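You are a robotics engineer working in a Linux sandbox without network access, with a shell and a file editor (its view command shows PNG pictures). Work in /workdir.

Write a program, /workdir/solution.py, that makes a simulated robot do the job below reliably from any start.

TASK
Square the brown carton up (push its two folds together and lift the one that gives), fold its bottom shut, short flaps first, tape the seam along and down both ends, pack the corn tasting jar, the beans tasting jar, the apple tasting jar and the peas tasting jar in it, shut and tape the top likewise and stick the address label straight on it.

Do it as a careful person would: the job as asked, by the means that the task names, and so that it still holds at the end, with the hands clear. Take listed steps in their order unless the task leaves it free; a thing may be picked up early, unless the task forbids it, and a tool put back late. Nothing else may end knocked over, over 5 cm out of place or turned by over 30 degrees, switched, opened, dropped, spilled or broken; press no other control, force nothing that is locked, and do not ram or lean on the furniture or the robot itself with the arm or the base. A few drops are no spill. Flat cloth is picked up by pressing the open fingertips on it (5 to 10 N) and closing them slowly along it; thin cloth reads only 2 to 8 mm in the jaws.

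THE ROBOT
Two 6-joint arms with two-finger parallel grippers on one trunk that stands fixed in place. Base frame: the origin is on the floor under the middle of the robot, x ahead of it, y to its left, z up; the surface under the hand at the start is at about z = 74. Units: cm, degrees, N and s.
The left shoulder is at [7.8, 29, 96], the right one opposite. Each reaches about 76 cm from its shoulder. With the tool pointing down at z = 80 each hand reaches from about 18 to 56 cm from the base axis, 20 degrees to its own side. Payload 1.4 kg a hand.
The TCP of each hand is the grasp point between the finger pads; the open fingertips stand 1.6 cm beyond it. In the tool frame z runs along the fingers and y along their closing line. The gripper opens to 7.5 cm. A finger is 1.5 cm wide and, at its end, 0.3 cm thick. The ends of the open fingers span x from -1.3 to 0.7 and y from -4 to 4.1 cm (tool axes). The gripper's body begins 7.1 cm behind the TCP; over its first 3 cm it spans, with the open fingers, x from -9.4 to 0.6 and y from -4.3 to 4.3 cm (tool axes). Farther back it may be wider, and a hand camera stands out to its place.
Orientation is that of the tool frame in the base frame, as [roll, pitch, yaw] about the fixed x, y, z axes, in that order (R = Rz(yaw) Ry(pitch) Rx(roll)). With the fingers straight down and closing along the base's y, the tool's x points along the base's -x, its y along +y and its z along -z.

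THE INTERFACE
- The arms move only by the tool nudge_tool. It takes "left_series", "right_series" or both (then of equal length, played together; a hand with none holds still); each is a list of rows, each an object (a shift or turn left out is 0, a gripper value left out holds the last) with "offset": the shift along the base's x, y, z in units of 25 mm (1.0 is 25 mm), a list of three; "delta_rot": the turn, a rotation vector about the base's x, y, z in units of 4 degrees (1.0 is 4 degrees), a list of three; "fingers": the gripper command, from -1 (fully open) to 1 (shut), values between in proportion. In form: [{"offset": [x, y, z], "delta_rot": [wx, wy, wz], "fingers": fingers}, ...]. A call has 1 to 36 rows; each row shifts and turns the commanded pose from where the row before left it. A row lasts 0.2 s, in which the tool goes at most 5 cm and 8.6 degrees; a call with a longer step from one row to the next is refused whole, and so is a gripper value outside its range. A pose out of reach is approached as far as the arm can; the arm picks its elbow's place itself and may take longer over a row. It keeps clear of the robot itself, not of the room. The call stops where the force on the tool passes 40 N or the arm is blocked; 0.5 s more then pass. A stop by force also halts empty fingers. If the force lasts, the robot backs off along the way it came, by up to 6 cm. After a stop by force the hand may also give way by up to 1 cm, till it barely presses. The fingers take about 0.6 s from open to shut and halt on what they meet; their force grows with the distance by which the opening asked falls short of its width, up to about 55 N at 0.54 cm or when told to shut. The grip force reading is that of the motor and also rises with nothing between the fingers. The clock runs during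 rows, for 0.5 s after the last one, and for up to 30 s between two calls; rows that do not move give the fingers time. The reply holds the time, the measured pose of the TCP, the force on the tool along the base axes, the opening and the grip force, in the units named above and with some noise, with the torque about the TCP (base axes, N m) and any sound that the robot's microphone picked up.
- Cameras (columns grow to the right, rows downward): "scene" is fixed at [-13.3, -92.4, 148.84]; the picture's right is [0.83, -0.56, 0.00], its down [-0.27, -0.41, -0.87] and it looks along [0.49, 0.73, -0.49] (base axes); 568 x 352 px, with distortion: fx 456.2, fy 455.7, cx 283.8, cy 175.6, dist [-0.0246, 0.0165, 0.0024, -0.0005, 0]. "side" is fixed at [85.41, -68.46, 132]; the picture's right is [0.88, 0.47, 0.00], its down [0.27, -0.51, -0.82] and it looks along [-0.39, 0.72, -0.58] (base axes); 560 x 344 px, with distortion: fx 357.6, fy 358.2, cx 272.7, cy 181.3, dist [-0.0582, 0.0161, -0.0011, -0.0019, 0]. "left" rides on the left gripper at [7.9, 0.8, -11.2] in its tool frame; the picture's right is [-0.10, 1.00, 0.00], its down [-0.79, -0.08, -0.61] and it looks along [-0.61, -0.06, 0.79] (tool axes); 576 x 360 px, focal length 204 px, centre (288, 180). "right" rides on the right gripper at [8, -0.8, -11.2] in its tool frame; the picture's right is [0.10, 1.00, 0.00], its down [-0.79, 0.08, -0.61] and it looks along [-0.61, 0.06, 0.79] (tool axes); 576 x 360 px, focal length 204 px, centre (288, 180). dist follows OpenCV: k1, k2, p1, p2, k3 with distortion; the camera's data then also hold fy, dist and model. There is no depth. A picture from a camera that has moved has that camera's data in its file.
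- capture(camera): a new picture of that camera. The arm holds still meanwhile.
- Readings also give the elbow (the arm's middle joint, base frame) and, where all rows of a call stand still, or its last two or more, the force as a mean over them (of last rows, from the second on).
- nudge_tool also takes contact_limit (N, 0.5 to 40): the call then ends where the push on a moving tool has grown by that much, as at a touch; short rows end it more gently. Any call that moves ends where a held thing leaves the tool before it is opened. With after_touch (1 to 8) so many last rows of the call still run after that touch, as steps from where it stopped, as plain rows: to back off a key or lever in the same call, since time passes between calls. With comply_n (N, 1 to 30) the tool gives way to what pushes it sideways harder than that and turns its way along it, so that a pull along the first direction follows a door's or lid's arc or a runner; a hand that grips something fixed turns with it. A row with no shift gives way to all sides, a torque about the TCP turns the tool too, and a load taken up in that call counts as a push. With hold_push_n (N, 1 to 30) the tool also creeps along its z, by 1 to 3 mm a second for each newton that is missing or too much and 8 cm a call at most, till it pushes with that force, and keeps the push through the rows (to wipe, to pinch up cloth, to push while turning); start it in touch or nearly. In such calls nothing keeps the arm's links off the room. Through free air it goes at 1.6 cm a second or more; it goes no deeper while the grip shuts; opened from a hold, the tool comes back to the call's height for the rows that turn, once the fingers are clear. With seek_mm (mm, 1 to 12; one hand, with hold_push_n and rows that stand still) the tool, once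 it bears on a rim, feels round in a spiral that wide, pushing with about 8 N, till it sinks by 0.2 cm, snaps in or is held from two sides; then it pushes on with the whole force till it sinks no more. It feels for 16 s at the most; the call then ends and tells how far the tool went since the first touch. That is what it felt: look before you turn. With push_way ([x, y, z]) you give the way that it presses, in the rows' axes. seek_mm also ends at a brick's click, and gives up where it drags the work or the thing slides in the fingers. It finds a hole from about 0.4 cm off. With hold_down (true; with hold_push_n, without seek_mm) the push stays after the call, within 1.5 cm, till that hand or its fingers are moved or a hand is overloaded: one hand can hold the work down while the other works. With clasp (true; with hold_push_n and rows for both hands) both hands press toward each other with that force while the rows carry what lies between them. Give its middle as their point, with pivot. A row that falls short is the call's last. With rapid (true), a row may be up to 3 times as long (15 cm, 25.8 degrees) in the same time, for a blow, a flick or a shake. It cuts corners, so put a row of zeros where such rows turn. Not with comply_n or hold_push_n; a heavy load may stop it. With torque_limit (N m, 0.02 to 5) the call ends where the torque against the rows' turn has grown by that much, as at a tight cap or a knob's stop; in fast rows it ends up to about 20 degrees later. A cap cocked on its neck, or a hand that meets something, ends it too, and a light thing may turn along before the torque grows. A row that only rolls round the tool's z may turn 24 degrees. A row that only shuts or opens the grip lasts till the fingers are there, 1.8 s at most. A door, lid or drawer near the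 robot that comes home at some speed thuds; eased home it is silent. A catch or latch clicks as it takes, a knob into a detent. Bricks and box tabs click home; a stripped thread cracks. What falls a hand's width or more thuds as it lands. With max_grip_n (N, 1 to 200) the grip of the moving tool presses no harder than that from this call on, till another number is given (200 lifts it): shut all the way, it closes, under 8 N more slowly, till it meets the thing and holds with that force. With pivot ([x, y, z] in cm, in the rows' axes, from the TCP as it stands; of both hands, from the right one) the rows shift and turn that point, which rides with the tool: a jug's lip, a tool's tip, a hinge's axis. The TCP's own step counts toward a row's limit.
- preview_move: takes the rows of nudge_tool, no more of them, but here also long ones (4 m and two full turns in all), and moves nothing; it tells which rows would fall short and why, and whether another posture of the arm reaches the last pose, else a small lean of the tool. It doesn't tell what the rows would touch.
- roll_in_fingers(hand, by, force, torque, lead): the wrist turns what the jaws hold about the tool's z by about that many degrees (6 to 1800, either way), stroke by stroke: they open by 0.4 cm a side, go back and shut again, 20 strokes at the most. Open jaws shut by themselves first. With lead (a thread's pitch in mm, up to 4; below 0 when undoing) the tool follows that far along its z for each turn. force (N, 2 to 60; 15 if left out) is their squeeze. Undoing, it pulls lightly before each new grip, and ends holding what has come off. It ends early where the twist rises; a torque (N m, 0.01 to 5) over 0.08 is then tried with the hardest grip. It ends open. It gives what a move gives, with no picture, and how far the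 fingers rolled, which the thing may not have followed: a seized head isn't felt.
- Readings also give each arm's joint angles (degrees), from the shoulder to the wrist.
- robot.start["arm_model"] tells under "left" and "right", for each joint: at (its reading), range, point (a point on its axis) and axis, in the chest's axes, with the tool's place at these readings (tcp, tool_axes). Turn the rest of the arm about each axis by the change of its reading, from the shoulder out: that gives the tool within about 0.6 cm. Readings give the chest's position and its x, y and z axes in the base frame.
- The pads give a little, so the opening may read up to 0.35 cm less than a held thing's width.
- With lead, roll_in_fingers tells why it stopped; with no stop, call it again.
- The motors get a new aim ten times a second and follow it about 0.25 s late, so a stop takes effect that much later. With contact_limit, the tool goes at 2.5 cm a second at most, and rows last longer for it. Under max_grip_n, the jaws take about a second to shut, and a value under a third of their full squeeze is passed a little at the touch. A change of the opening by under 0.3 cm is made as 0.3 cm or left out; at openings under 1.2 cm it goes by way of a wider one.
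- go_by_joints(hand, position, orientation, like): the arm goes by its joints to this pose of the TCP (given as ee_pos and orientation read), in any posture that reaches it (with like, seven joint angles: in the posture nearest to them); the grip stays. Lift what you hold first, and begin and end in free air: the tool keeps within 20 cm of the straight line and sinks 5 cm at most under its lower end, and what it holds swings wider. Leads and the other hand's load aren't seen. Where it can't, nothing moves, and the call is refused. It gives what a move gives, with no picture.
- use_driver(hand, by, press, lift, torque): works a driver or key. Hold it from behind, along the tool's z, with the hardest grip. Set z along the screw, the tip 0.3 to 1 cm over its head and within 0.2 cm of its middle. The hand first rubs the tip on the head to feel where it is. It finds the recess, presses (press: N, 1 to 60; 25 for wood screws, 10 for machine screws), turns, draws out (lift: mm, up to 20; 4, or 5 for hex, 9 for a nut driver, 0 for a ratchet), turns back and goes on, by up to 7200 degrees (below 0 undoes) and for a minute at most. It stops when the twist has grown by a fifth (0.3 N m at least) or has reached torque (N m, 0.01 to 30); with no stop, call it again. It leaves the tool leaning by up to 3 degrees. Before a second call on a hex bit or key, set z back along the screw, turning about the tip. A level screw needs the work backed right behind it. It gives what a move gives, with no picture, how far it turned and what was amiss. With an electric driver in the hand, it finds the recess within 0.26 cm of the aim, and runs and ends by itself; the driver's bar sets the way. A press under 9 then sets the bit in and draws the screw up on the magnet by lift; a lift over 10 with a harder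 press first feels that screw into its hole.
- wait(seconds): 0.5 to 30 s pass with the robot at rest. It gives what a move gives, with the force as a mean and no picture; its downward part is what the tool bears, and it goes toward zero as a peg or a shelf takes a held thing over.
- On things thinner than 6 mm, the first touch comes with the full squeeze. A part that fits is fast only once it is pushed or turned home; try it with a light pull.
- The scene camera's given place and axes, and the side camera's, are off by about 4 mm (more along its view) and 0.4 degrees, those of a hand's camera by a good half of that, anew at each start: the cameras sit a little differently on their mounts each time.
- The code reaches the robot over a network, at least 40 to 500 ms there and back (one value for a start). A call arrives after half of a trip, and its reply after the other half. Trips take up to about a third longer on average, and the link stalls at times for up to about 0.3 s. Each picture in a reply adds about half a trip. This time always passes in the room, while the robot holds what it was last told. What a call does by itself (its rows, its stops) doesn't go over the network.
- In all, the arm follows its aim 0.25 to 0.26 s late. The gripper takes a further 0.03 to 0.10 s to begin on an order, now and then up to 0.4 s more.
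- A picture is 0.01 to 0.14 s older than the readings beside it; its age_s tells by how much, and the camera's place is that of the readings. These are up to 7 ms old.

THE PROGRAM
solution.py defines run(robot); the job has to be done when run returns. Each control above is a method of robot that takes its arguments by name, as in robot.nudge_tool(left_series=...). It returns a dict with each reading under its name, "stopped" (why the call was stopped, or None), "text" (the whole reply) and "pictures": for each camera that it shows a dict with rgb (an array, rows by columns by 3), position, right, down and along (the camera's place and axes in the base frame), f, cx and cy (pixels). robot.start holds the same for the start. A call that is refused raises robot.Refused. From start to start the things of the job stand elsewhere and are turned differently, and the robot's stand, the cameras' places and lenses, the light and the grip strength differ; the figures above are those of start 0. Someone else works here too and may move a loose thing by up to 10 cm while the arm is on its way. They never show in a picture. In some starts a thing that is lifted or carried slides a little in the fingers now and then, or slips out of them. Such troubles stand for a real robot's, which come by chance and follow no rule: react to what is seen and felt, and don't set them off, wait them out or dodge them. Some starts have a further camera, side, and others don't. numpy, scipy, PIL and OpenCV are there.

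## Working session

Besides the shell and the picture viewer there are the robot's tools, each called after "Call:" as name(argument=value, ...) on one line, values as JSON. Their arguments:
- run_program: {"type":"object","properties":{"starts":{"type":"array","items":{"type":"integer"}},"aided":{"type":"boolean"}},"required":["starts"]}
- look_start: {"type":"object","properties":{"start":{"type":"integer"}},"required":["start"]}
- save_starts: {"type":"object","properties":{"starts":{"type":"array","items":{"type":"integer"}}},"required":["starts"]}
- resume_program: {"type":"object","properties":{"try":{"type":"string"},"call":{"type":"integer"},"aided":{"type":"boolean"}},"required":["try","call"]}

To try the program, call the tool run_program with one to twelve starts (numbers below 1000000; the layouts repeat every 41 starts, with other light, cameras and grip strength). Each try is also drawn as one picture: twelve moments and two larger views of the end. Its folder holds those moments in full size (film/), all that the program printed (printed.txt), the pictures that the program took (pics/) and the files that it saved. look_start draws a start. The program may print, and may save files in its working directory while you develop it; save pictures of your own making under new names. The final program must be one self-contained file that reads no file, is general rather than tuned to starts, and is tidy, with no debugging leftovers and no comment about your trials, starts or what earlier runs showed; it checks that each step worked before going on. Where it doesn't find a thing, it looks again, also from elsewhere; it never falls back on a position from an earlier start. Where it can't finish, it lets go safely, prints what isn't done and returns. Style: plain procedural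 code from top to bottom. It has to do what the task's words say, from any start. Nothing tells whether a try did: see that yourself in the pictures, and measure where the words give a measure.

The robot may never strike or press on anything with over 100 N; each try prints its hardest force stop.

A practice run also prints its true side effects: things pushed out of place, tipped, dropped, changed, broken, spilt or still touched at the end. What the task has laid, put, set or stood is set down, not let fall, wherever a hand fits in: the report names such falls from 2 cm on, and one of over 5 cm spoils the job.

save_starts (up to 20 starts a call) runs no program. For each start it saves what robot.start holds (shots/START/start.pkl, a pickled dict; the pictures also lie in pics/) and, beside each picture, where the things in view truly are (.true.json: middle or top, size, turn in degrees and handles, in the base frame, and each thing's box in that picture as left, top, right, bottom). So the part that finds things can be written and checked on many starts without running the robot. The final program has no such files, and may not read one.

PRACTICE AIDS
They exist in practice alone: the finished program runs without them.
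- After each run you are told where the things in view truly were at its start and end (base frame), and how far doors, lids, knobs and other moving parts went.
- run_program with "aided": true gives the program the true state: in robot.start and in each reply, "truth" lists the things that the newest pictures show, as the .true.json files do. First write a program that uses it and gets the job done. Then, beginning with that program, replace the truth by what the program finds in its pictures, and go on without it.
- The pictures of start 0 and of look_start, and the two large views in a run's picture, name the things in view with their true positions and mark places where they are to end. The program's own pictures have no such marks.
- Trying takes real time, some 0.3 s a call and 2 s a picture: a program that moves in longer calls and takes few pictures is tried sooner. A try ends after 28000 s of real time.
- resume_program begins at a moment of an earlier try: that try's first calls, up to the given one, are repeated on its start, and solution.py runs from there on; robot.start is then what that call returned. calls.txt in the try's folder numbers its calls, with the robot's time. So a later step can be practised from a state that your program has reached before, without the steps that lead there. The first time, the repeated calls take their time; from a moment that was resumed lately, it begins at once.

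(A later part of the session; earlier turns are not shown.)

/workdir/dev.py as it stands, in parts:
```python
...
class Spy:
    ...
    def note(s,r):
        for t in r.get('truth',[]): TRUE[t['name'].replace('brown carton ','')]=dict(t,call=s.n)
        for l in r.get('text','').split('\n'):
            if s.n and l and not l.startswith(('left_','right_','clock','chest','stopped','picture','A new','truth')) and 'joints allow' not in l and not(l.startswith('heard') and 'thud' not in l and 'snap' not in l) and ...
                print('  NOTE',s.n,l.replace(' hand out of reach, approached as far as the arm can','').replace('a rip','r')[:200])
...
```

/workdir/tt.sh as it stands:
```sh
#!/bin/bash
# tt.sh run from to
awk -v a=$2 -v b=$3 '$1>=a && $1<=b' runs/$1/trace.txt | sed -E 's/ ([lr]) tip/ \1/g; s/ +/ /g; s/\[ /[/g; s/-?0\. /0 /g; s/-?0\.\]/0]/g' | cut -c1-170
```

Call:
run_program(starts=[82,83,85,92], aided=true)

```text
start 82: the program ran to its end; ended at 1337 s after 713 calls; force stops 0; side effects: none; picture: runs/129_start82/film.png
truly, at the start (base frame, cm): brown carton middle [53.9, -12.5, 74.2], turned -87.0 degrees; corn tasting jar middle [47.7, 7.6, 77.9], turned 75.0 degrees; brown carton inside top [49.9, -12.7, 81.1], turned -87.0 degrees; beans tasting jar middle [50.0, 16.2, 77.9], turned 75.0 degrees; apple tasting jar middle [39.4, 9.8, 77.9], turned 75.0 degrees; peas tasting jar middle [41.7, 18.5, 77.9], turned 75.0 degrees; address label middle [60.7, 15.8, 81.5], turned -85.0 degrees; tasting jar board middle [44.7, 13.0, 74.4], turned 75.0 degrees; brown carton left bottom flap middle [46.2, -10.1, 74.8], turned to 0.0 degrees (shut 90.0, open 0.0); brown carton front bottom flap middle [45.9, -12.9,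 74.2], turned to 0.0 degrees (shut 90.0, open 0.0); brown carton back bottom flap middle [46.5, -26.3, 75.0], turned to 0.0 degrees (shut 90.0, open 0.0); brown carton left wall middle [53.8, -9.7, 74.8], turned to 2.0 degrees (shut 90.0, open 0.0); brown carton right bottom flap middle [47.0, -29.1, 74.4], turned to -0.0 degrees (shut 90.0, open 0.0); brown carton back wall middle [54.5, -26.0, 75.0], turned to 178.0 degrees (shut 90.0, open 0.0); brown carton right wall middle [54.6, -28.8, 74.4], turned to 2.0 degrees (shut 90.0, open 0.0); brown carton left top flap middle [61.4, -9.4, 74.8], turned to 0.0 degrees (shut 90.0, open 0.0)
truly, at the end (base frame, cm): brown carton middle [46.7, -16.1, 78.7], turned -167.0 degrees; address label middle [44.5, -5.8, 83.5], turned -76.0 degrees; brown carton right top flap middle [39.0, -10.7, 82.9], turned to 89.9 degrees (shut 90.0, open 0.0); brown carton front top flap middle [45.9, -12.7, 83.3], turned to 90.3 degrees (shut 90.0, open 0.0); brown carton back top flap middle [44.3, -5.9, 83.3], turned to 90.3 degrees (shut 90.0, open 0.0); brown carton left top flap middle [51.2, -7.9, 82.9], turned to 89.9 degrees (shut 90.0, open 0.0); brown carton right wall middle [35.6, -11.5, 78.7], turned to 89.8 degrees (shut 90.0, open 0.0); brown carton back wall middle [43.5, -2.6, 78.7], turned to 90.2 degrees (shut 90.0, open 0.0); brown carton left wall middle [54.5, -7.1, 78.7], turned to 89.8 degrees (shut 90.0, open 0.0); tasting jar board middle [44.7, 13.0, 74.4], turned 75.0 degrees; label feeder middle [64.0, 16.1, 77.7], turned -85.0 degrees; black hose plug middle [64.4, 33.7, 75.6], turned 36.0 degrees; yellow hose plug middle [64.5, 37.5, 75.6], turned -14.0 degrees; yellow hose plug middle [64.5, 41.3,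 75.6], turned 13.0 degrees; carton leaflet middle [83.6, -9.1, 87.3], turned -86.0 degrees
truly, parts that move: brown carton left bottom flap turns from 90 (shut) to 0 (open) degrees: 0 at the start, 0 to 105.6 on the way, 89.7 at the end; brown carton front bottom flap turns from 90 (shut) to 0 (open) degrees: 0 at the start, 0 to 90.4 on the way, 90 at the end; brown carton back bottom flap turns from 90 (shut) to 0 (open) degrees: 0 at the start, -20 to 90.4 on the way, 90 at the end; brown carton left wall turns from 90 (shut) to 0 (open) degrees: 2 at the start, 2 to 135 on the way, 89.8 at the end; brown carton right bottom flap turns from 90 (shut) to 0 (open) degrees: -0 at the start, -0 to 98.5 on the way, 89.6 at the end; brown carton back wall turns from 90 (shut) to 0 (open) degrees: 178 at the start, 45 to 178 on the way, 90.2 at the end; brown carton right wall turns from 90 (shut) to 0 (open) degrees: 2 at the start, 2 to 135 on the way, 89.8 at the end; brown carton left top flap turns from 90 (shut) to 0 (open) degrees: 0 at the start, 0 to 105.7 on the way, 89.9 at the end
done

start 83: the program ran to its end; ended at 971 s after 601 calls; force stops 1, the hardest at 40 N; side effects: none; picture: runs/129_start83/film.png
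truly, at the start (base frame, cm): brown carton middle [35.4, -27.9, 74.2], turned -58.0 degrees; corn tasting jar middle [39.8, 20.5, 77.9], turned -171.0 degrees; brown carton inside top [32.1, -30.0, 81.1], turned -58.0 degrees; beans tasting jar middle [30.9, 19.0, 77.9], turned -171.0 degrees; apple tasting jar middle [41.2, 12.0, 77.9], turned -171.0 degrees; peas tasting jar middle [32.3, 10.5, 77.9], turned -171.0 degrees; address label middle [52.2, 4.5, 81.5], turned -99.0 degrees; tasting jar board middle [36.0, 15.5, 74.4], turned -171.0 degrees; brown carton left wall middle [34.0, -25.6, 74.8], turned to 2.0 degrees (shut 90.0, open 0.0); brown carton left top flap middle [40.4, -21.5, 74.8], turned to 0.0 degrees (shut 90.0, open 0.0); brown carton front top flap middle [42.2, -23.6, 74.2], turned to 0.0 degrees (shut 90.0, open 0.0); brown carton left bottom flap middle [27.5, -29.7, 74.8], turned to 0.0 degrees (shut 90.0, open 0.0); brown carton front bottom flap middle [28.7, -32.2, 74.2], turned to 0.0 degrees (shut 90.0, open 0.0); label feeder middle [55.5, 4.0, 77.7], turned -99.0 degrees; brown carton back wall middle [42.7, -39.3, 75.0], turned to 178.0 degrees (shut 90.0, open 0.0); brown carton back top flap middle [49.4, -35.0, 75.0], turned to 0.0 degrees (shut 90.0, open 0.0)
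truly, at the end (base frame, cm): brown carton middle [35.3, -16.1, 78.7], turned 145.0 degrees; corn tasting jar middle [42.4, -8.5, 77.7], turned -152.0 degrees; beans tasting jar middle [37.8, -4.9, 77.8], turned 7.0 degrees; apple tasting jar middle [37.7, -13.0, 77.4], turned 160.0 degrees; peas tasting jar middle [33.4, -9.7, 77.8], turned -86.0 degrees; address label middle [52.2, 4.5, 81.5], turned -99.0 degrees; brown carton right top flap middle [31.4, -4.8, 86.4], turned to -1.2 degrees (shut 90.0, open 0.0); brown carton left top flap middle [47.1, -16.0, 86.4], turned to 1.4 degrees (shut 90.0, open 0.0); brown carton right wall middle [31.4, -4.8, 78.7], turned to 89.8 degrees (shut 90.0, open 0.0); brown carton back top flap middle [43.3, -4.9, 86.7], turned to 1.4 degrees (shut 90.0, open 0.0); brown carton front top flap middle [35.4, -15.9, 86.7], turned to 4.0 degrees (shut 90.0, open 0.0); brown carton left wall middle [47.2, -16.1, 78.7], turned to 89.8 degrees (shut 90.0, open 0.0); brown carton right bottom flap middle [34.2, -6.8, 74.5], turned to 89.6 degrees (shut 90.0, open 0.0); brown carton back wall middle [43.3, -4.8, 78.7], turned to 90.2 degrees (shut 90.0, open 0.0); brown carton left bottom flap middle [44.4, -14.1, 74.5], turned to 89.7 degrees (shut 90.0, open 0.0); brown carton back bottom flap middle [41.3, -7.6, 74.2], turned to 90.0 degrees (shut 90.0, open 0.0)
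truly, parts that move: brown carton left wall turns from 90 (shut) to 0 (open) degrees: 2 at the start, 2 to 135 on the way, 89.8 at the end; brown carton left top flap turns from 90 (shut) to 0 (open) degrees: 0 at the start, -0.9 to 2.9 on the way, 1.4 at the end; brown carton front top flap turns from 90 (shut) to 0 (open) degrees: 0 at the start, 0 to 9.6 on the way, 4 at the end; brown carton left bottom flap turns from 90 (shut) to 0 (open) degrees: 0 at the start, 0 to 107 on the way, 89.7 at the end; brown carton front bottom flap turns from 90 (shut) to 0 (open) degrees: 0 at the start, -8.1 to 90.4 on the way, 90 at the end; brown carton back wall turns from 90 (shut) to 0 (open) degrees: 178 at the start, 45 to 178 on the way, 90.2 at the end; brown carton back top flap turns from 90 (shut) to 0 (open) degrees: 0 at the start, -1.6 to 4.2 on the way, 1.4 at the end; brown carton back bottom flap turns from 90 (shut) to 0 (open) degrees: 0 at the start, -22.9 to 90.4 on the way, 90 at the end
FAILED short2 n597 RuntimeError('the short flaps do not go down') fold_short_flaps:1569

start 85: the program ran to its end; ended at 1282 s after 622 calls; force stops 0; side effects: none; picture: runs/129_start85/film.png
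truly, at the start (base frame, cm): brown carton middle [34.7, -16.3, 74.2], turned -67.0 degrees; corn tasting jar middle [38.3, 6.5, 77.9], turned 91.0 degrees; brown carton inside top [31.0, -17.9, 81.1], turned -67.0 degrees; beans tasting jar middle [38.1, 15.5, 77.9], turned 91.0 degrees; apple tasting jar middle [29.7, 6.4, 77.9], turned 91.0 degrees; peas tasting jar middle [29.5, 15.4, 77.9], turned 91.0 degrees; address label middle [49.4, 12.1, 81.5], turned -108.0 degrees; brown carton left wall middle [33.6, -13.8, 74.8], turned to 2.0 degrees (shut 90.0, open 0.0); brown carton left bottom flap middle [26.6, -16.7, 74.8], turned to 0.0 degrees (shut 90.0, open 0.0); tasting jar board middle [33.9, 10.9, 74.4], turned 91.0 degrees; brown carton front bottom flap middle [27.3, -19.4, 74.2], turned to 0.0 degrees (shut 90.0, open 0.0); brown carton left top flap middle [40.7, -10.9, 74.8], turned to 0.0 degrees (shut 90.0, open 0.0); brown carton front top flap middle [42.1, -13.3, 74.2], turned to 0.0 degrees (shut 90.0, open 0.0); brown carton back wall middle [39.9, -28.8, 75.0], turned to 178.0 degrees (shut 90.0, open 0.0); brown carton back bottom flap middle [32.5, -31.9, 75.0], turned to 0.0 degrees (shut 90.0, open 0.0); label feeder middle [52.5, 11.1, 77.7], turned -108.0 degrees
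truly, at the end (base frame, cm): brown carton middle [46.3, -14.4, 78.7], turned -165.0 degrees; address label middle [44.2, -4.1, 83.5], turned -73.0 degrees; brown carton right top flap middle [38.5, -9.3, 82.9], turned to 89.9 degrees (shut 90.0, open 0.0); brown carton front top flap middle [45.5, -11.0, 83.3], turned to 90.2 degrees (shut 90.0, open 0.0); brown carton back top flap middle [43.6, -4.3, 83.3], turned to 90.3 degrees (shut 90.0, open 0.0); brown carton left top flap middle [50.6, -6.1, 82.9], turned to 89.9 degrees (shut 90.0, open 0.0); brown carton right wall middle [35.2, -10.2, 78.7], turned to 89.8 degrees (shut 90.0, open 0.0); brown carton back wall middle [42.7, -1.0, 78.7], turned to 90.2 degrees (shut 90.0, open 0.0); brown carton left wall middle [53.9, -5.2, 78.7], turned to 89.8 degrees (shut 90.0, open 0.0); tasting jar board middle [33.9, 10.9, 74.4], turned 91.0 degrees; label feeder middle [52.5, 11.1, 77.7], turned -108.0 degrees; black hose plug middle [54.9, 30.6, 75.6], turned -41.0 degrees; black hose plug middle [55.2, 34.4, 75.6], turned 32.0 degrees; yellow hose plug middle [55.4, 38.2, 75.6], turned -18.0 degrees; yellow hose plug middle [55.7, 42.0, 75.6], turned 9.0 degrees; carton leaflet middle [77.3, -17.1, 87.3], turned -105.0 degrees
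truly, parts that move: brown carton left wall turns from 90 (shut) to 0 (open) degrees: 2 at the start, 2 to 135 on the way, 89.8 at the end; brown carton left bottom flap turns from 90 (shut) to 0 (open) degrees: 0 at the start, 0 to 106.2 on the way, 89.7 at the end; brown carton front bottom flap turns from 90 (shut) to 0 (open) degrees: 0 at the start, 0 to 90.4 on the way, 90 at the end; brown carton left top flap turns from 90 (shut) to 0 (open) degrees: 0 at the start, 0 to 105.7 on the way, 89.9 at the end; brown carton front top flap turns from 90 (shut) to 0 (open) degrees: 0 at the start, -0.5 to 90.4 on the way, 90.2 at the end; brown carton back wall turns from 90 (shut) to 0 (open) degrees: 178 at the start, 45 to 178 on the way, 90.2 at the end; brown carton back bottom flap turns from 90 (shut) to 0 (open) degrees: 0 at the start, -18.6 to 90.4 on the way, 90 at the end; brown carton right bottom flap turns from 90 (shut) to 0 (open) degrees: -0 at the start, -0 to 98 on the way, 89.6 at the end
done

start 92: the program ran to its end; ended at 1116 s after 644 calls; force stops 0; side effects: none; picture: runs/129_start92/film.png
truly, at the start (base frame, cm): corn tasting jar middle [47.4, 24.9, 77.9], turned 179.0 degrees; brown carton inside top [47.1, -10.5, 81.1], turned -142.0 degrees; beans tasting jar middle [38.4, 25.1, 77.9], turned 179.0 degrees; apple tasting jar middle [47.2, 16.3, 77.9], turned 179.0 degrees; peas tasting jar middle [38.2, 16.5, 77.9], turned 179.0 degrees; address label middle [56.2, 12.1, 81.5], turned -97.0 degrees; brown carton back bottom flap middle [34.0, -15.6, 75.0], turned to 0.0 degrees (shut 90.0, open 0.0); brown carton front bottom flap middle [44.6, -7.3, 74.2], turned to 0.0 degrees (shut 90.0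, open 0.0); brown carton back wall middle [38.9, -21.9, 75.0], turned to 178.0 degrees (shut 90.0, open 0.0); brown carton left bottom flap middle [47.0, -5.9, 74.8], turned to 0.0 degrees (shut 90.0, open 0.0); tasting jar board middle [42.8, 20.7, 74.4], turned 179.0 degrees; brown carton left wall middle [51.7, -11.9, 74.8], turned to 2.0 degrees (shut 90.0, open 0.0); brown carton back top flap middle [43.9, -28.2, 75.0], turned to 0.0 degrees (shut 90.0, open 0.0); brown carton right top flap middle [41.5, -29.6, 74.4], turned to -0.0 degrees (shut 90.0, open 0.0); brown carton front top flap middle [54.5, -19.9, 74.2], turned to 0.0 degrees (shut 90.0, open 0.0); brown carton left top flap middle [56.4, -17.9, 74.8], turned to 0.0 degrees (shut 90.0, open 0.0)
truly, at the end (base frame, cm): brown carton middle [47.0, -14.9, 78.7], turned -165.0 degrees; address label middle [44.5, -4.7, 83.5], turned -75.0 degrees; brown carton right top flap middle [39.2, -9.9, 82.9], turned to 89.9 degrees (shut 90.0, open 0.0); brown carton front top flap middle [46.1, -11.6, 83.3], turned to 90.3 degrees (shut 90.0, open 0.0); brown carton back top flap middle [44.3, -4.9, 83.3], turned to 90.3 degrees (shut 90.0, open 0.0); brown carton right wall middle [35.9, -10.7, 78.7], turned to 89.9 degrees (shut 90.0, open 0.0); brown carton back wall middle [43.4, -1.5, 78.7], turned to 90.1 degrees (shut 90.0, open 0.0); brown carton left wall middle [54.6, -5.7, 78.7], turned to 89.9 degrees (shut 90.0, open 0.0); tasting jar board middle [42.8, 20.7, 74.4], turned 179.0 degrees; label feeder middle [59.5, 11.7, 77.7], turned -97.0 degrees; black hose plug middle [62.2, 26.5, 75.6], turned -42.0 degrees; black hose plug middle [62.6, 30.3, 75.6], turned 31.0 degrees; yellow hose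 plug middle [62.9, 34.0, 75.6], turned -18.0 degrees; yellow hose plug middle [63.3, 37.8, 75.6], turned 8.0 degrees; carton leaflet middle [85.7, -14.3, 87.3], turned -111.0 degrees
truly, parts that move: brown carton back bottom flap turns from 90 (shut) to 0 (open) degrees: 0 at the start, -8.1 to 90.4 on the way, 90 at the end; brown carton front bottom flap turns from 90 (shut) to 0 (open) degrees: 0 at the start, -0.1 to 90.4 on the way, 90 at the end; brown carton back wall turns from 90 (shut) to 0 (open) degrees: 178 at the start, 45 to 178 on the way, 90.1 at the end; brown carton left bottom flap turns from 90 (shut) to 0 (open) degrees: 0 at the start, 0 to 103.8 on the way, 89.8 at the end; brown carton left wall turns from 90 (shut) to 0 (open) degrees: 2 at the start, 2 to 135 on the way, 89.9 at the end; brown carton back top flap turns from 90 (shut) to 0 (open) degrees: 0 at the start, -0.3 to 90.4 on the way, 90.3 at the end; brown carton right top flap turns from 90 (shut) to 0 (open) degrees: -0 at the start, -15.6 to 93.6 on the way, 89.9 at the end; brown carton front top flap turns from 90 (shut) to 0 (open) degrees: 0 at the start, -20.4 to 90.4 on the way, 90.3 at the end
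done
```

```bash
cd /workdir && sed -n '/== turned/,$p' runs/129_start83/log.txt; cat src/p6_fold.py
```

```text
== turned n363 t631
  NOTE 364 stops so far: 1, the hardest at 40 N
  NOTE 365 stops so far: 1, the hardest at 40 N
  NOTE 367 stops so far: 1, the hardest at 40 N
  NOTE 368 stops so far: 1, the hardest at 40 N
  NOTE 369 stops so far: 1, the hardest at 40 N
  NOTE 370 stops so far: 1, the hardest at 40 N
  NOTE 371 stops so far: 1, the hardest at 40 N
  NOTE 372 stops so far: 1, the hardest at 40 N
  NOTE 373 stops so far: 1, the hardest at 40 N
  NOTE 374 stops so far: 1, the hardest at 40 N
  NOTE 375 stops so far: 1, the hardest at 40 N
  NOTE 376 stops so far: 1, the hardest at 40 N
  NOTE 377 stops so far: 1, the hardest at 40 N
  NOTE 379 stops so far: 1, the hardest at 40 N
  NOTE 380 stops so far: 1, the hardest at 40 N
  NOTE 381 stops so far: 1, the hardest at 40 N
  NOTE 382 stops so far: 1, the hardest at 40 N
  NOTE 383 stops so far: 1, the hardest at 40 N
see 0.44 n387 t676 est 44.9 -16.4 y6 s90 2 1 -3 1 | true d0.8 -0.6 0.0 r0 0 -1 s89 0 1 -3 2
  NOTE 388 stops so far: 1, the hardest at 40 N
  NOTE 389 stops so far: 1, the hardest at 40 N
  NOTE 390 stops so far: 1, the hardest at 40 N
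  NOTE 391 stops so far: 1, the hardest at 40 N
  NOTE 392 stops so far: 1, the hardest at 40 N
  NOTE 393 stops so far: 1, the hardest at 40 N
see 0.44 n396 t691 est 45.0 -16.2 y5 s90 1 3 -4 -1 | true d0.8 -0.7 0.0 r0 0 0 s89 0 1 -3 2
  NOTE 397 stops so far: 1, the hardest at 40 N
== corn n397 t693
  NOTE 398 stops so far: 1, the hardest at 40 N
  NOTE 399 stops so far: 1, the hardest at 40 N
  NOTE 401 stops so far: 1, the hardest at 40 N
  NOTE 402 stops so far: 1, the hardest at 40 N
  NOTE 403 stops so far: 1, the hardest at 40 N
  NOTE 404 stops so far: 1, the hardest at 40 N
  NOTE 405 stops so far: 1, the hardest at 40 N
  NOTE 406 stops so far: 1, the hardest at 40 N
  NOTE 407 stops so far: 1, the hardest at 40 N
  NOTE 408 stops so far: 1, the hardest at 40 N
  NOTE 409 stops so far: 1, the hardest at 40 N
  NOTE 410 stops so far: 1, the hardest at 40 N
  NOTE 411 stops so far: 1, the hardest at 40 N
  NOTE 413 stops so far: 1, the hardest at 40 N
  NOTE 414 stops so far: 1, the hardest at 40 N
  NOTE 415 stops so far: 1, the hardest at 40 N
  NOTE 416 stops so far: 1, the hardest at 40 N
  NOTE 417 stops so far: 1, the hardest at 40 N
see 0.44 n421 t735 est 45.0 -16.2 y6 s91 3 3 -4 0 | true d0.8 -0.7 0.0 r0 0 -1 s89 0 1 -3 2
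  NOTE 422 stops so far: 1, the hardest at 40 N
  NOTE 423 stops so far: 1, the hardest at 40 N
  NOTE 424 stops so far: 1, the hardest at 40 N
  NOTE 425 stops so far: 1, the hardest at 40 N
  NOTE 426 stops so far: 1, the hardest at 40 N
  NOTE 427 stops so far: 1, the hardest at 40 N
see 0.44 n430 t749 est 45.0 -16.1 y6 s90 2 5 -7 -1 | true d0.7 -0.8 0.0 r0 0 -1 s89 0 1 -4 2
  NOTE 431 stops so far: 1, the hardest at 40 N
== beans n431 t751
  NOTE 432 stops so far: 1, the hardest at 40 N
  NOTE 433 stops so far: 1, the hardest at 40 N
  NOTE 435 stops so far: 1, the hardest at 40 N
  NOTE 436 stops so far: 1, the hardest at 40 N
  NOTE 437 stops so far: 1, the hardest at 40 N
  NOTE 438 stops so far: 1, the hardest at 40 N
  NOTE 439 stops so far: 1, the hardest at 40 N
  NOTE 440 stops so far: 1, the hardest at 40 N
  NOTE 441 stops so far: 1, the hardest at 40 N
  NOTE 442 stops so far: 1, the hardest at 40 N
  NOTE 443 stops so far: 1, the hardest at 40 N
  NOTE 444 stops so far: 1, the hardest at 40 N
  NOTE 445 stops so far: 1, the hardest at 40 N
  NOTE 447 stops so far: 1, the hardest at 40 N
  NOTE 448 stops so far: 1, the hardest at 40 N
  NOTE 449 stops so far: 1, the hardest at 40 N
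  NOTE 450 stops so far: 1, the hardest at 40 N
  NOTE 451 stops so far: 1, the hardest at 40 N
see 0.45 n455 t788 est 44.9 -16.4 y5 s90 2 1 -7 2 | true d0.8 -0.5 0.0 r0 0 0 s89 0 1 -4 2
  NOTE 456 stops so far: 1, the hardest at 40 N
  NOTE 457 stops so far: 1, the hardest at 40 N
  NOTE 458 stops so far: 1, the hardest at 40 N
  NOTE 459 stops so far: 1, the hardest at 40 N
  NOTE 460 stops so far: 1, the hardest at 40 N
  NOTE 461 stops so far: 1, the hardest at 40 N
see 0.42 n464 t803 est 44.9 -16.4 y5 s90 2 1 -7 2 | true d0.8 -0.5 0.0 r0 0 0 s89 0 1 -4 2
  NOTE 465 stops so far: 1, the hardest at 40 N
== apple n465 t805
  NOTE 466 stops so far: 1, the hardest at 40 N
  NOTE 468 stops so far: 1, the hardest at 40 N
  NOTE 469 stops so far: 1, the hardest at 40 N
  NOTE 470 stops so far: 1, the hardest at 40 N
  NOTE 471 stops so far: 1, the hardest at 40 N
  NOTE 472 stops so far: 1, the hardest at 40 N
see 0.44 n476 t821 est 44.8 -16.5 y5 s90 0 0 -7 2 | true d0.9 -0.4 0.0 r0 0 0 s89 0 1 -4 2
  NOTE 477 stops so far: 1, the hardest at 40 N
  NOTE 478 stops so far: 1, the hardest at 40 N
  NOTE 479 stops so far: 1, the hardest at 40 N
  NOTE 480 stops so far: 1, the hardest at 40 N
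  NOTE 481 stops so far: 1, the hardest at 40 N
  NOTE 482 stops so far: 1, the hardest at 40 N
see 0.43 n485 t835 est 44.7 -16.3 y6 s90 2 1 -6 2 | true d0.8 -0.5 0.0 r0 0 -1 s89 0 1 -4 2
  NOTE 486 stops so far: 1, the hardest at 40 N
== peas n486 t837
  NOTE 487 stops so far: 1, the hardest at 40 N
see 0.49 n491 t840 est 44.7 -16.3 y6 s91 2 2 -7 2 | true d0.8 -0.5 0.0 r0 0 0 s89 0 1 -4 2
  NOTE 492 stops so far: 1, the hardest at 40 N
  NOTE 493 stops so far: 1, the hardest at 40 N
  NOTE 494 stops so far: 1, the hardest at 40 N
  NOTE 495 stops so far: 1, the hardest at 40 N
  NOTE 496 stops so far: 1, the hardest at 40 N
  NOTE 497 stops so far: 1, the hardest at 40 N
  NOTE 498 stops so far: 1, the hardest at 40 N
see 0.45 n501 t857 est 41.0 -10.4 y-27 s89 4 3 -6 3 | true d0.6 -0.5 0.0 r0 0 0 s89 0 1 -4 4
  NOTE 502 stops so far: 1, the hardest at 40 N
  NOTE 503 left: row 2 (row 2: the arm would meet the robot's body; short by 0.7 cm and 0.0 degrees)
  NOTE 503 stops so far: 1, the hardest at 40 N
  NOTE 504 stops so far: 1, the hardest at 40 N
see 0.46 n508 t864 est 40.9 -10.4 y-26 s89 2 2 -7 1 | true d0.7 -0.6 0.0 r0 0 -2 s89 0 1 -4 4
  NOTE 509 stops so far: 1, the hardest at 40 N
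  NOTE 510 stops so far: 1, the hardest at 40 N
  NOTE 511 stops so far: 1, the hardest at 40 N
  NOTE 512 stops so far: 1, the hardest at 40 N
  NOTE 513 stops so far: 1, the hardest at 40 N
see 0.46 n517 t876 est 39.3 -9.9 y-27 s89 0 1 -12 3 | true d0.6 -0.5 0.0 r0 0 -1 s89 1 1 -1 4
  NOTE 518 stops so far: 1, the hardest at 40 N
  NOTE 519 stops so far: 1, the hardest at 40 N
  NOTE 520 stops so far: 1, the hardest at 40 N
see 0.47 n524 t882 est 39.7 -10.0 y-28 s89 1 1 -1 1 | true d0.7 -0.7 0.0 r0 0 0 s89 1 1 3 4
  NOTE 525 stops so far: 1, the hardest at 40 N
  NOTE 526 stops so far: 1, the hardest at 40 N
  NOTE 527 stops so far: 1, the hardest at 40 N
  NOTE 528 stops so far: 1, the hardest at 40 N
  NOTE 529 stops so far: 1, the hardest at 40 N
see 0.46 n533 t895 est 39.8 -10.3 y-27 s89 2 2 -1 2 | true d0.7 -0.5 0.0 r0 0 -2 s89 1 1 -1 4
  NOTE 534 stops so far: 1, the hardest at 40 N
  NOTE 535 stops so far: 1, the hardest at 40 N
  NOTE 536 stops so far: 1, the hardest at 40 N
see 0.48 n540 t901 est 40.4 -10.7 y-28 s90 4 1 0 5 | true d0.8 -0.4 0.0 r0 0 0 s89 2 1 3 4
  NOTE 541 stops so far: 1, the hardest at 40 N
  NOTE 542 stops so far: 1, the hardest at 40 N
  NOTE 543 stops so far: 1, the hardest at 40 N
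  NOTE 544 stops so far: 1, the hardest at 40 N
  NOTE 545 stops so far: 1, the hardest at 40 N
see 0.48 n549 t914 est 40.2 -10.7 y-29 s89 3 -1 -8 4 | true d0.8 -0.3 0.0 r0 0 1 s89 1 1 -1 4
  NOTE 550 stops so far: 1, the hardest at 40 N
  NOTE 551 left: row 2 (row 2: the arm would meet the robot's body; short by 0.7 cm and 0.0 degrees)
  NOTE 551 stops so far: 1, the hardest at 40 N
  NOTE 552 stops so far: 1, the hardest at 40 N
see 0.46 n556 t920 est 40.2 -10.6 y-29 s90 3 -2 -5 3 | true d0.8 -0.4 0.0 r0 0 0 s89 1 1 -1 4
  NOTE 557 stops so far: 1, the hardest at 40 N
  NOTE 558 stops so far: 1, the hardest at 40 N
  NOTE 559 stops so far: 1, the hardest at 40 N
  NOTE 560 stops so far: 1, the hardest at 40 N
  NOTE 561 stops so far: 1, the hardest at 40 N
see 0.47 n565 t932 est 39.6 -10.3 y-31 s88 1 1 -6 5 | true d0.7 -0.3 0.0 r0 0 0 s89 1 1 -1 4
  NOTE 566 stops so far: 1, the hardest at 40 N
  NOTE 567 left: row 2 (row 2: the arm would meet the robot's body; short by 0.7 cm and 0.0 degrees)
  NOTE 567 stops so far: 1, the hardest at 40 N
  NOTE 568 stops so far: 1, the hardest at 40 N
see 0.45 n572 t937 est 39.7 -10.0 y-29 s86 1 4 -2 1 | true d0.5 -0.6 0.0 r0 0 -2 s89 1 1 -1 4
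  NOTE 573 stops so far: 1, the hardest at 40 N
  NOTE 574 stops so far: 1, the hardest at 40 N
  NOTE 575 stops so far: 1, the hardest at 40 N
  NOTE 576 stops so far: 1, the hardest at 40 N
  NOTE 577 stops so far: 1, the hardest at 40 N
see 0.47 n581 t950 est 39.0 -10.1 y-33 s88 2 0 -5 6 | true d0.7 -0.3 0.0 r0 0 0 s89 1 1 -1 4
  NOTE 582 stops so far: 1, the hardest at 40 N
  NOTE 583 left: row 2 (row 2: the arm would meet the robot's body; short by 0.8 cm and 0.0 degrees)
  NOTE 583 stops so far: 1, the hardest at 40 N
  NOTE 584 stops so far: 1, the hardest at 40 N
see 0.47 n588 t955 est 38.9 -10.0 y-33 s89 1 0 -4 5 | true d0.8 -0.4 0.0 r0 0 0 s89 1 1 -1 4
  NOTE 589 stops so far: 1, the hardest at 40 N
  NOTE 590 stops so far: 1, the hardest at 40 N
  NOTE 591 stops so far: 1, the hardest at 40 N
  NOTE 592 stops so far: 1, the hardest at 40 N
  NOTE 593 stops so far: 1, the hardest at 40 N
see 0.44 n597 t968 est 38.4 -9.7 y-34 s90 -2 3 1 3 | true d0.9 -0.7 0.0 r0 0 -1 s89 1 1 -1 4
FAILED short2 n597 RuntimeError('the short flaps do not go down') fold_short_flaps:1569
== failed n597 t968
end n601 t968 est 38.4 -9.7 y-34 s90 -2 3 1 3 | true d0.9 -0.7 0.0 r0 0 -1 s89 1 1 -1 4
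# ---------------------------------------------------------------- folding the flaps

FINGERTIP = np.array([0.2, 0, 1.6])
FAR, LEFT, NEAR, RIGHT = range(4)


def folded(flap, angle):
    state = CARTON['state'].copy()
    state[4:][flap] = angle
    return state


def flap_spot(flap, angle, out_from_hinge, aside=0):
    """A spot on the outside of the flap at this angle, the flap's normal, and the force that folds it there."""
    corner, along, reach = carton_model(folded(flap, angle))[1][3 * flap + 1]
    out = unit(np.cross(along, reach))
    spot = corner + along / 2 + aside * unit(along) + out_from_hinge * unit(reach) + 0.2 * out
    return spot, out, -np.interp(angle, [0, 12, 90], [0, 1.5, 1.6]) * norm(along) / max(out_from_hinge, 1) * out


def pushing_ways(hand, flap, last, levers, other):
    """The hand's way down to the flap, on with it to the last angle, and off.

    Spread fingers keep the carton from turning or racking; a hand that cannot reach so pushes with shut ones.
    """
    def plan(swing, lean, skew, roll=None):
        last_pose, ways = tool(inward, lean) if roll is None else tool(ahead + skew, lean, roll - skew), []
        for (spot, out, force), R, gap in zip(spots, spin(heading(inward + 90), np.linspace(swing, 0, 9)) @ last_pose, gaps):
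            R, gap = (spin(out, skew) @ R, gap) if roll is None else (R, 0)
            ways.append(way(spot - R @ FINGERTIP, R, gap, force, spot))
        before = shifted(ways[0], -1.8 * heading(inward))
        return [shifted(before, 1.5 * Z), before] + ways + [shifted(ways[-1], 2 * Z - last / 22 * heading(inward))]

    def cost(swing, lean, skew, roll=None):
        return (abs(lean - 56) + abs(skew) + swing / 3 if roll is None else lean + 30) / 60

    angles = np.linspace(CARTON['state'][4 + flap], last, 9)
    spots = [flap_spot(flap, angle, np.interp(angle, [50, 84], levers)) for angle in angles]
    gaps = np.interp(angles, [20, 50], [4.5, 1.5 if flap == NEAR else 4.5])
    inward, ahead = CARTON['state'][2] + 180 + 90 * flap, bearing(spots[0][0] - SHOULDER[hand])
    carton = [carton_boxes(folded(flap, angle)) for angle in np.r_[angles[0], angles[0], np.maximum(angles, last / 4), last]]
    options = list(product((0, 15, 30), range(42, 71, 4), range(-45, 46, 9)))
    if flap == LEFT:
        options += product([0], range(12, 53, 8), range(-30, 91, 20), range(-90, 91, 20))
    return plan(*choose(hand, plan, options, others(), cost, near=carton, other=other)[0])


def straddling_way(angle, lever, aside=0, gap=WIDE, finger=1):
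    """The open right hand, its fingers in line with the carton and the far (1) or near (-1) one on the far flap."""
    (spot, _, force), left = flap_spot(FAR, angle, lever, aside), CARTON['state'][2] + 90
    for R in spin(heading(left), np.arange(0, -44, -3)) @ tool(left, 16):
        w = way(spot - R @ (FINGERTIP - finger * (gap / 2 + 0.1) * Y), R, gap, force, spot)
        if commanded('right', shifted(w, 1.5 * Z + 1.5 * heading(left - 90)))[2] > 3:
            break
    return w


def push_backed(hand, ways, at):
    """The hand goes through the waypoints while the other one meets their level push at that point."""
    still = AIM[OTHER[hand]]
    backing = [still._replace(push=still.push + way(*still[:2], 0, -0.85 * level(w.push, 0), at).push) for w in ways]
    move({hand: ways, OTHER[hand]: backing}, step=0.6, turn=3)


def crease_far_flap():
    """The right hand folds the far flap, which springs half way back, while the left one backs the carton."""
    def plan():
        ways = [straddling_way(angle, 5.7) for angle in np.linspace(CARTON['state'][4 + FAR], 97, 9)]
        return [shifted(ways[0], 1.3 * ahead + up * Z) for up in (2, 0)] + ways

    ahead = heading(CARTON['state'][2])
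    backing = [shifted(w) for w in pushing_ways('left', NEAR, 0, (0.8, 0.8), plan()[-1:])[:3]]
    travel('left', backing[0])
    go('left', *backing[1:], step=1)
    _, behind, *far = approach('right', plan, lambda _: see_from_here(None))
    go('right', behind, step=1)
    push_backed('right', far, backing[2].p)
    go('right', *[shifted(w, 0.5 * Z) for w in far[:3:-1]], shifted(far[1], 2.5 * ahead), step=1)
    note_carton(folded(FAR, 50))
    go('left', backing[0], step=1)
    see_from_here('right', [10, 3, 10, 3])


def fold_under(hand, flap):
    """The angle at which the flap would touch the hand's fingertips."""
    (hinge, out, _), now = flap_spot(flap, 0, 0), here(hand)
    tip = now.p + now.R @ FINGERTIP - hinge
    return bearing([tip[2] - 0.2, -dot(tip, out) - 0.2])


def holding_both():
    """The right hand's way down on both short flaps."""
    ways = [shifted(straddling_way(angle, 5.7, -3.3)) for angle in (30, 50, 65, 80, 94)]
    return [shifted(ways[0], Z)] + ways + [way(*ways[-1][:2], WIDE, -6.5 * Z)]


def bracing_ways():
    """The right hand's way to hold the far flap down, which keeps the carton square, with a finger behind the wall."""
    ahead, behind = heading(CARTON['state'][2]), straddling_way(0, -0.6, gap=4.3)
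    ways = [shifted(straddling_way(*spot, gap=5.6, finger=-1)) for spot in ((20, 8.5), (30, 4.5), (55, 4.3), (80, 4.3))]
    down = way(behind.p, behind.R, behind.gap, -5 * Z, behind.p - 2.2 * ahead)
    return ways + [down._replace(p=down.p + 0.65 * ahead, gap=5.6), down, down]


def push_near_flap():
    """The left hand folds the near flap while the right one braces the carton; returns the left hand's way off."""
    brace = bracing_ways()
    near = pushing_ways('left', NEAR, 84, (6, 3), brace[-1:] * 10 + holding_both()[-1:] * 2)
    travel('right', brace[0])
    go('right', *brace[1:], step=0.7)
    travel('left', near[0])
    push_backed('left', near[1:-1], brace[-1].p)
    note_carton(folded(NEAR, min(84, fold_under('left', NEAR))))
    go('right', *brace[::-1], step=1)
    see_from_here(None, [10, 3, 10, 3])
    return shifted(near[-2], Z), near[-1]


def fold_short_flaps():
    """In the end the right hand holds both flaps down."""
    for slack in (1, 1.6, 1.3, 1.3, 1.3, 1.3):
        draw_carton(PLACE['work'], slack)
        if CARTON['state'][4 + FAR] < 35:
            crease_far_flap()
            continue
        off = push_near_flap()
        down = 62 < fold_under('left', NEAR) < 125
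        if down:
            go('right', *holding_both(), step=0.6, turn=3)
        go('left', *off, step=0.8)
        if down and here('right').p[2] - AIM['right'].p[2] < 0.9:
            note_carton(folded([FAR, NEAR], 92))
            return
        go('right', holding_both()[0], step=1)
        note_carton(folded(NEAR, 30))
        see_carton('right', 1.5, [15, 3, 15, 3])
    need(False, 'the short flaps do not go down')


def pinching_ways(flap):
    """The left hand's way to the near corner of a long flap, round with it, part of the way back, and off.

    It bears down meanwhile, or the stiff crease would tip the carton. The left flap bars a longer way with the right one.
    """
    def plan(lean, aside):
        ways = []
        for angle in [CARTON['state'][4 + flap]] + ([24, 48, 65, 42] if flap == LEFT else [24, 40, 47, 32]):
            spot, out, _ = flap_spot(flap, angle, 5, side * aside)
            R = spin(heading(yaw), side * angle) @ tool(yaw, lean)
            ways.append(way(spot - 0.2 * out, R, 0, -np.interp(angle, [0, 24], [1, 3]) * Z))
        before, after = (shifted(w, -6 * w.R[:, 2], 3) for w in (ways[0], ways[-1]))
        return [before, shifted(ways[0], gap=3)] + ways + [after]

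    yaw, side = CARTON['state'][2], 1 if flap == LEFT else -1
    return plan(*choose('left', plan, product(range(45, 96, 5), (6, 7.8)), solids('carton'), other=[AIM['right']])[0])


def crease_long_flap(flap):
    """The left hand bends the flap; once that traps the short flaps, the right hand lets go of them."""
    for _ in range(3):
        before, at, *bent, after = approach('left', lambda: pinching_ways(flap), see_from_here)
        go('left', at, step=1.2)
        if set_jaws('left', 0, 6, max_grip_n=40) > 0.12:
            break
        go('left', at, before, step=1.2)
    else:
        need(False, 'a long flap is not gripped')
    go('left', *bent[:3], step=0.6, turn=4)
    note_carton(folded(flap, 47))
    if AIM['right'].push.any():
        go('right', shifted(AIM['right'], -9 * AIM['right'].R[:, 2]), step=1.5)
    go('left', bent[3], step=0.6, turn=4)
    park('right')
    go('left', bent[4], step=0.6, turn=4)
    set_jaws('left', 3, max_grip_n=200)
    go('left', after, step=1.2)
    note_carton(folded([FAR, NEAR, flap], [85, 85, 32 if flap == LEFT else 24]))


def fold_long_flaps():
    """Bends both flaps, then presses them flat together; they spring half way back."""
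    crease_long_flap(LEFT)
    crease_long_flap(RIGHT)
    for _ in range(3):
        see_from_here('right', [4, 8, 4, 8])
        ways = {'right': pushing_ways('right', RIGHT, 90, (5.6, 4.3), None)}
        ways['left'] = pushing_ways('left', LEFT, 90, (5.6, 4.3), ways['right'])
        for hand in HANDS:
            travel(hand, ways[hand][0])
        move({hand: w[1:-1] + [way(*w[-2][:2], w[-2].gap, -14 * Z)] for hand, w in ways.items()}, step=0.6, turn=3)
        flat = all(abs(here(hand).p[2] - AIM[hand].p[2]) < 1.3 for hand in HANDS)
        pause(10)
        move({hand: [shifted(w[k], Z) for k in (-2, -5, 1)] for hand, w in ways.items()}, step=1)
        note_carton(np.r_[CARTON['state'][:4], 85, 52, 85, 52])
        park('left')
        see_carton('right', 0.7, [5, 12, 5, 12])
        if flat and (CARTON['state'][4:] > [72, 40, 72, 40]).all():
            return
    need(False, 'the long flaps do not go down')
```

View /workdir/runs/129_start83/film.png

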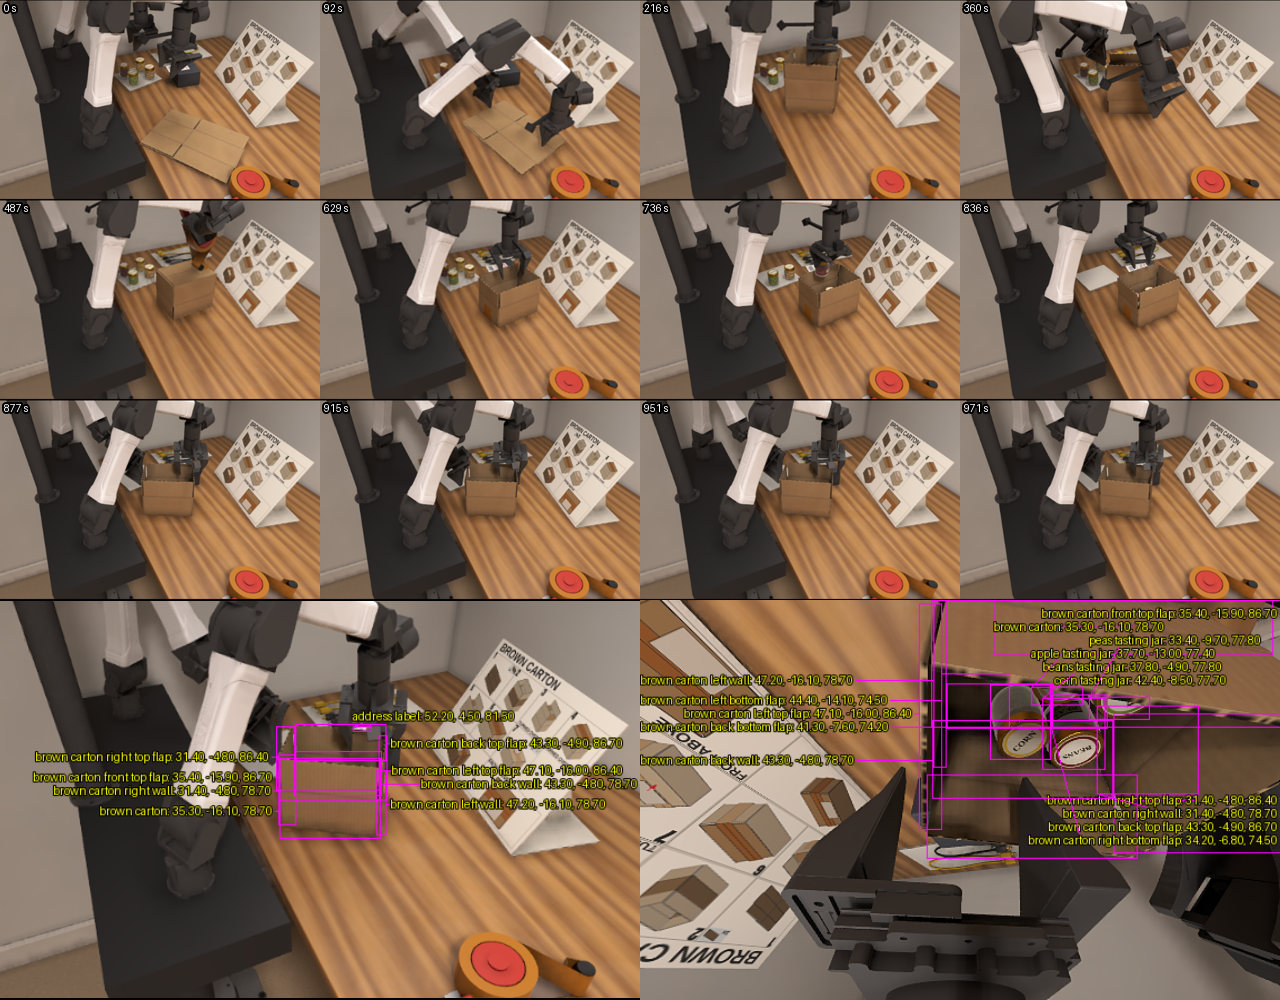

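```bash
cd /workdir && sed -i "s/'A new','truth'))/'A new','truth','stops so far'))/" dev.py && grep -v 'stops so far' runs/129_start83/log.txt | sed -n '1,/== turned/p' | grep -E 'STOP|==|NOTE'; ./tt.sh 129_start83 492 533
```

```text
== found n46 t71
== squared n87 t157
  STOP 103 stopped in row 2 (right hand): the force on the tool passed its limit at 40 N (t
== stood n125 t219
== short n200 t331
== folded n244 t411
  NOTE 303 heard: snap
== taped n319 t551
== tipped n340 t588
== turned n363 t631
492 travel r[45.5 -22.7 91.8] d[-0.2 0.3 0.2] F[-1 0 -1] T[0 0 0] w4.0
493 draw_carton r[45.5 -23. 85. ] d[-0.2 0.1 0.3] F[-2 0 0] T[0 0 0] w4.0
494 set_jaws r[45.6 -23.2 84.9] d[-0.1 0 0.3] F[2 0 1] T[-0.1 0.3 -0.1] w0.3
495 draw_carton r[37.5 -16.3 85. ] d[-0.7 -0.7 0.3] F[4 -4 6] T[0.1 0.4 0.2] w0.3
496 set_jaws r[37.8 -15.5 85. ] d[-0.4 0 0.3] F[0 -1 2] T[0 0 0] w4.0
497 draw_carton r[38.1 -15.3 91.7] d[-0.2 0.1 0 ] F[-2 -1 -1] T[0 0 0] w4.0
498 travel r[38.7 -11.6 91.9] d[-0.2 0.1 0.2] F[-2 -1 -1] T[0 0 0] w7.5
502 travel l[30.2 -5.3 85.9] d[-0.4 -0.3 0.6] F[1 0 2] T[0 0 0] w4.5
503 crease_far_flap l[30.3 -5.2 84.8] d[0 0 0] F[-1 -1 0] T[0 0 0] w4.5
504 travel r[47. -13.2 91. ] d[-0.2 0.3 0.4] F[-2 -1 -1] T[0 0 -0.1] w7.5
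509 travel r[47.2 -13.1 90.9] d[-0.1 0.3 0.3] F[-3 0 -1] T[0 0 0] w7.5
510 crease_far_flap r[47.1 -13.1 88.9] d[-0.2 0.3 0.3] F[0 -1 0] T[0 0 0] w7.5
511 push_backed r[46.2 -10.7 84.1] d[4.7 -0.5 1.6] F[7 -5 10] T[0.1 0.1 -0.1] w7.5 l[30 -4.9 84.4] d[-0.3 0.3 -0.4] F[0 0 0] T[0.1 0.1 0 ] w4.5
512 crease_far_flap r[47. -13.2 88.8] d[-0.3 0.2 0.3] F[-3 0 0] T[0 0 0] w7.5
513 crease_far_flap l[30.4 -4.6 84.7] d[-0.3 0.4 -0.6] F[-3 3 -1] T[0 0 0] w4.5
518 travel l[29.2 -4.4 85.4] d[0.2 0.1 0.1] F[-1 1 -1] T[0 0 0] w4.5
519 crease_far_flap l[30.5 -5. 83.9] d[0 0.2 0.2] F[-5 3 2] T[-0.1 -0.2 0 ] w4.5
520 travel r[45.6 -12.8 90.8] d[-0.2 0.4 0.2] F[2 1 1] T[0 0 0] w7.5
525 travel r[45.8 -12.8 90.9] d[-0.3 0.4 0.3] F[-3 -1 -1] T[0.1 0 0 ] w7.5
526 crease_far_flap r[46. -12.8 89. ] d[-0.2 0.4 0.4] F[0 0 0] T[0 0 0] w7.5
527 push_backed r[46.8 -11.6 84.8] d[6.4 -1.6 2.3] F[10 -7 13] T[0 0 0] w7.5 l[30.3 -4.7 83.6] d[-0.2 0.5 -0.1] F[-3 2 2] T[0 -0.3 0.1] w4.5
528 crease_far_flap r[46.1 -12.8 88.9] d[-0.1 0.4 0.4] F[-2 -2 -1] T[0 -0.1 0 ] w7.5
529 crease_far_flap l[29.1 -4.5 85.3] d[0.2 -0.1 0.1] F[0 -1 -1] T[0 0 0] w4.5
```

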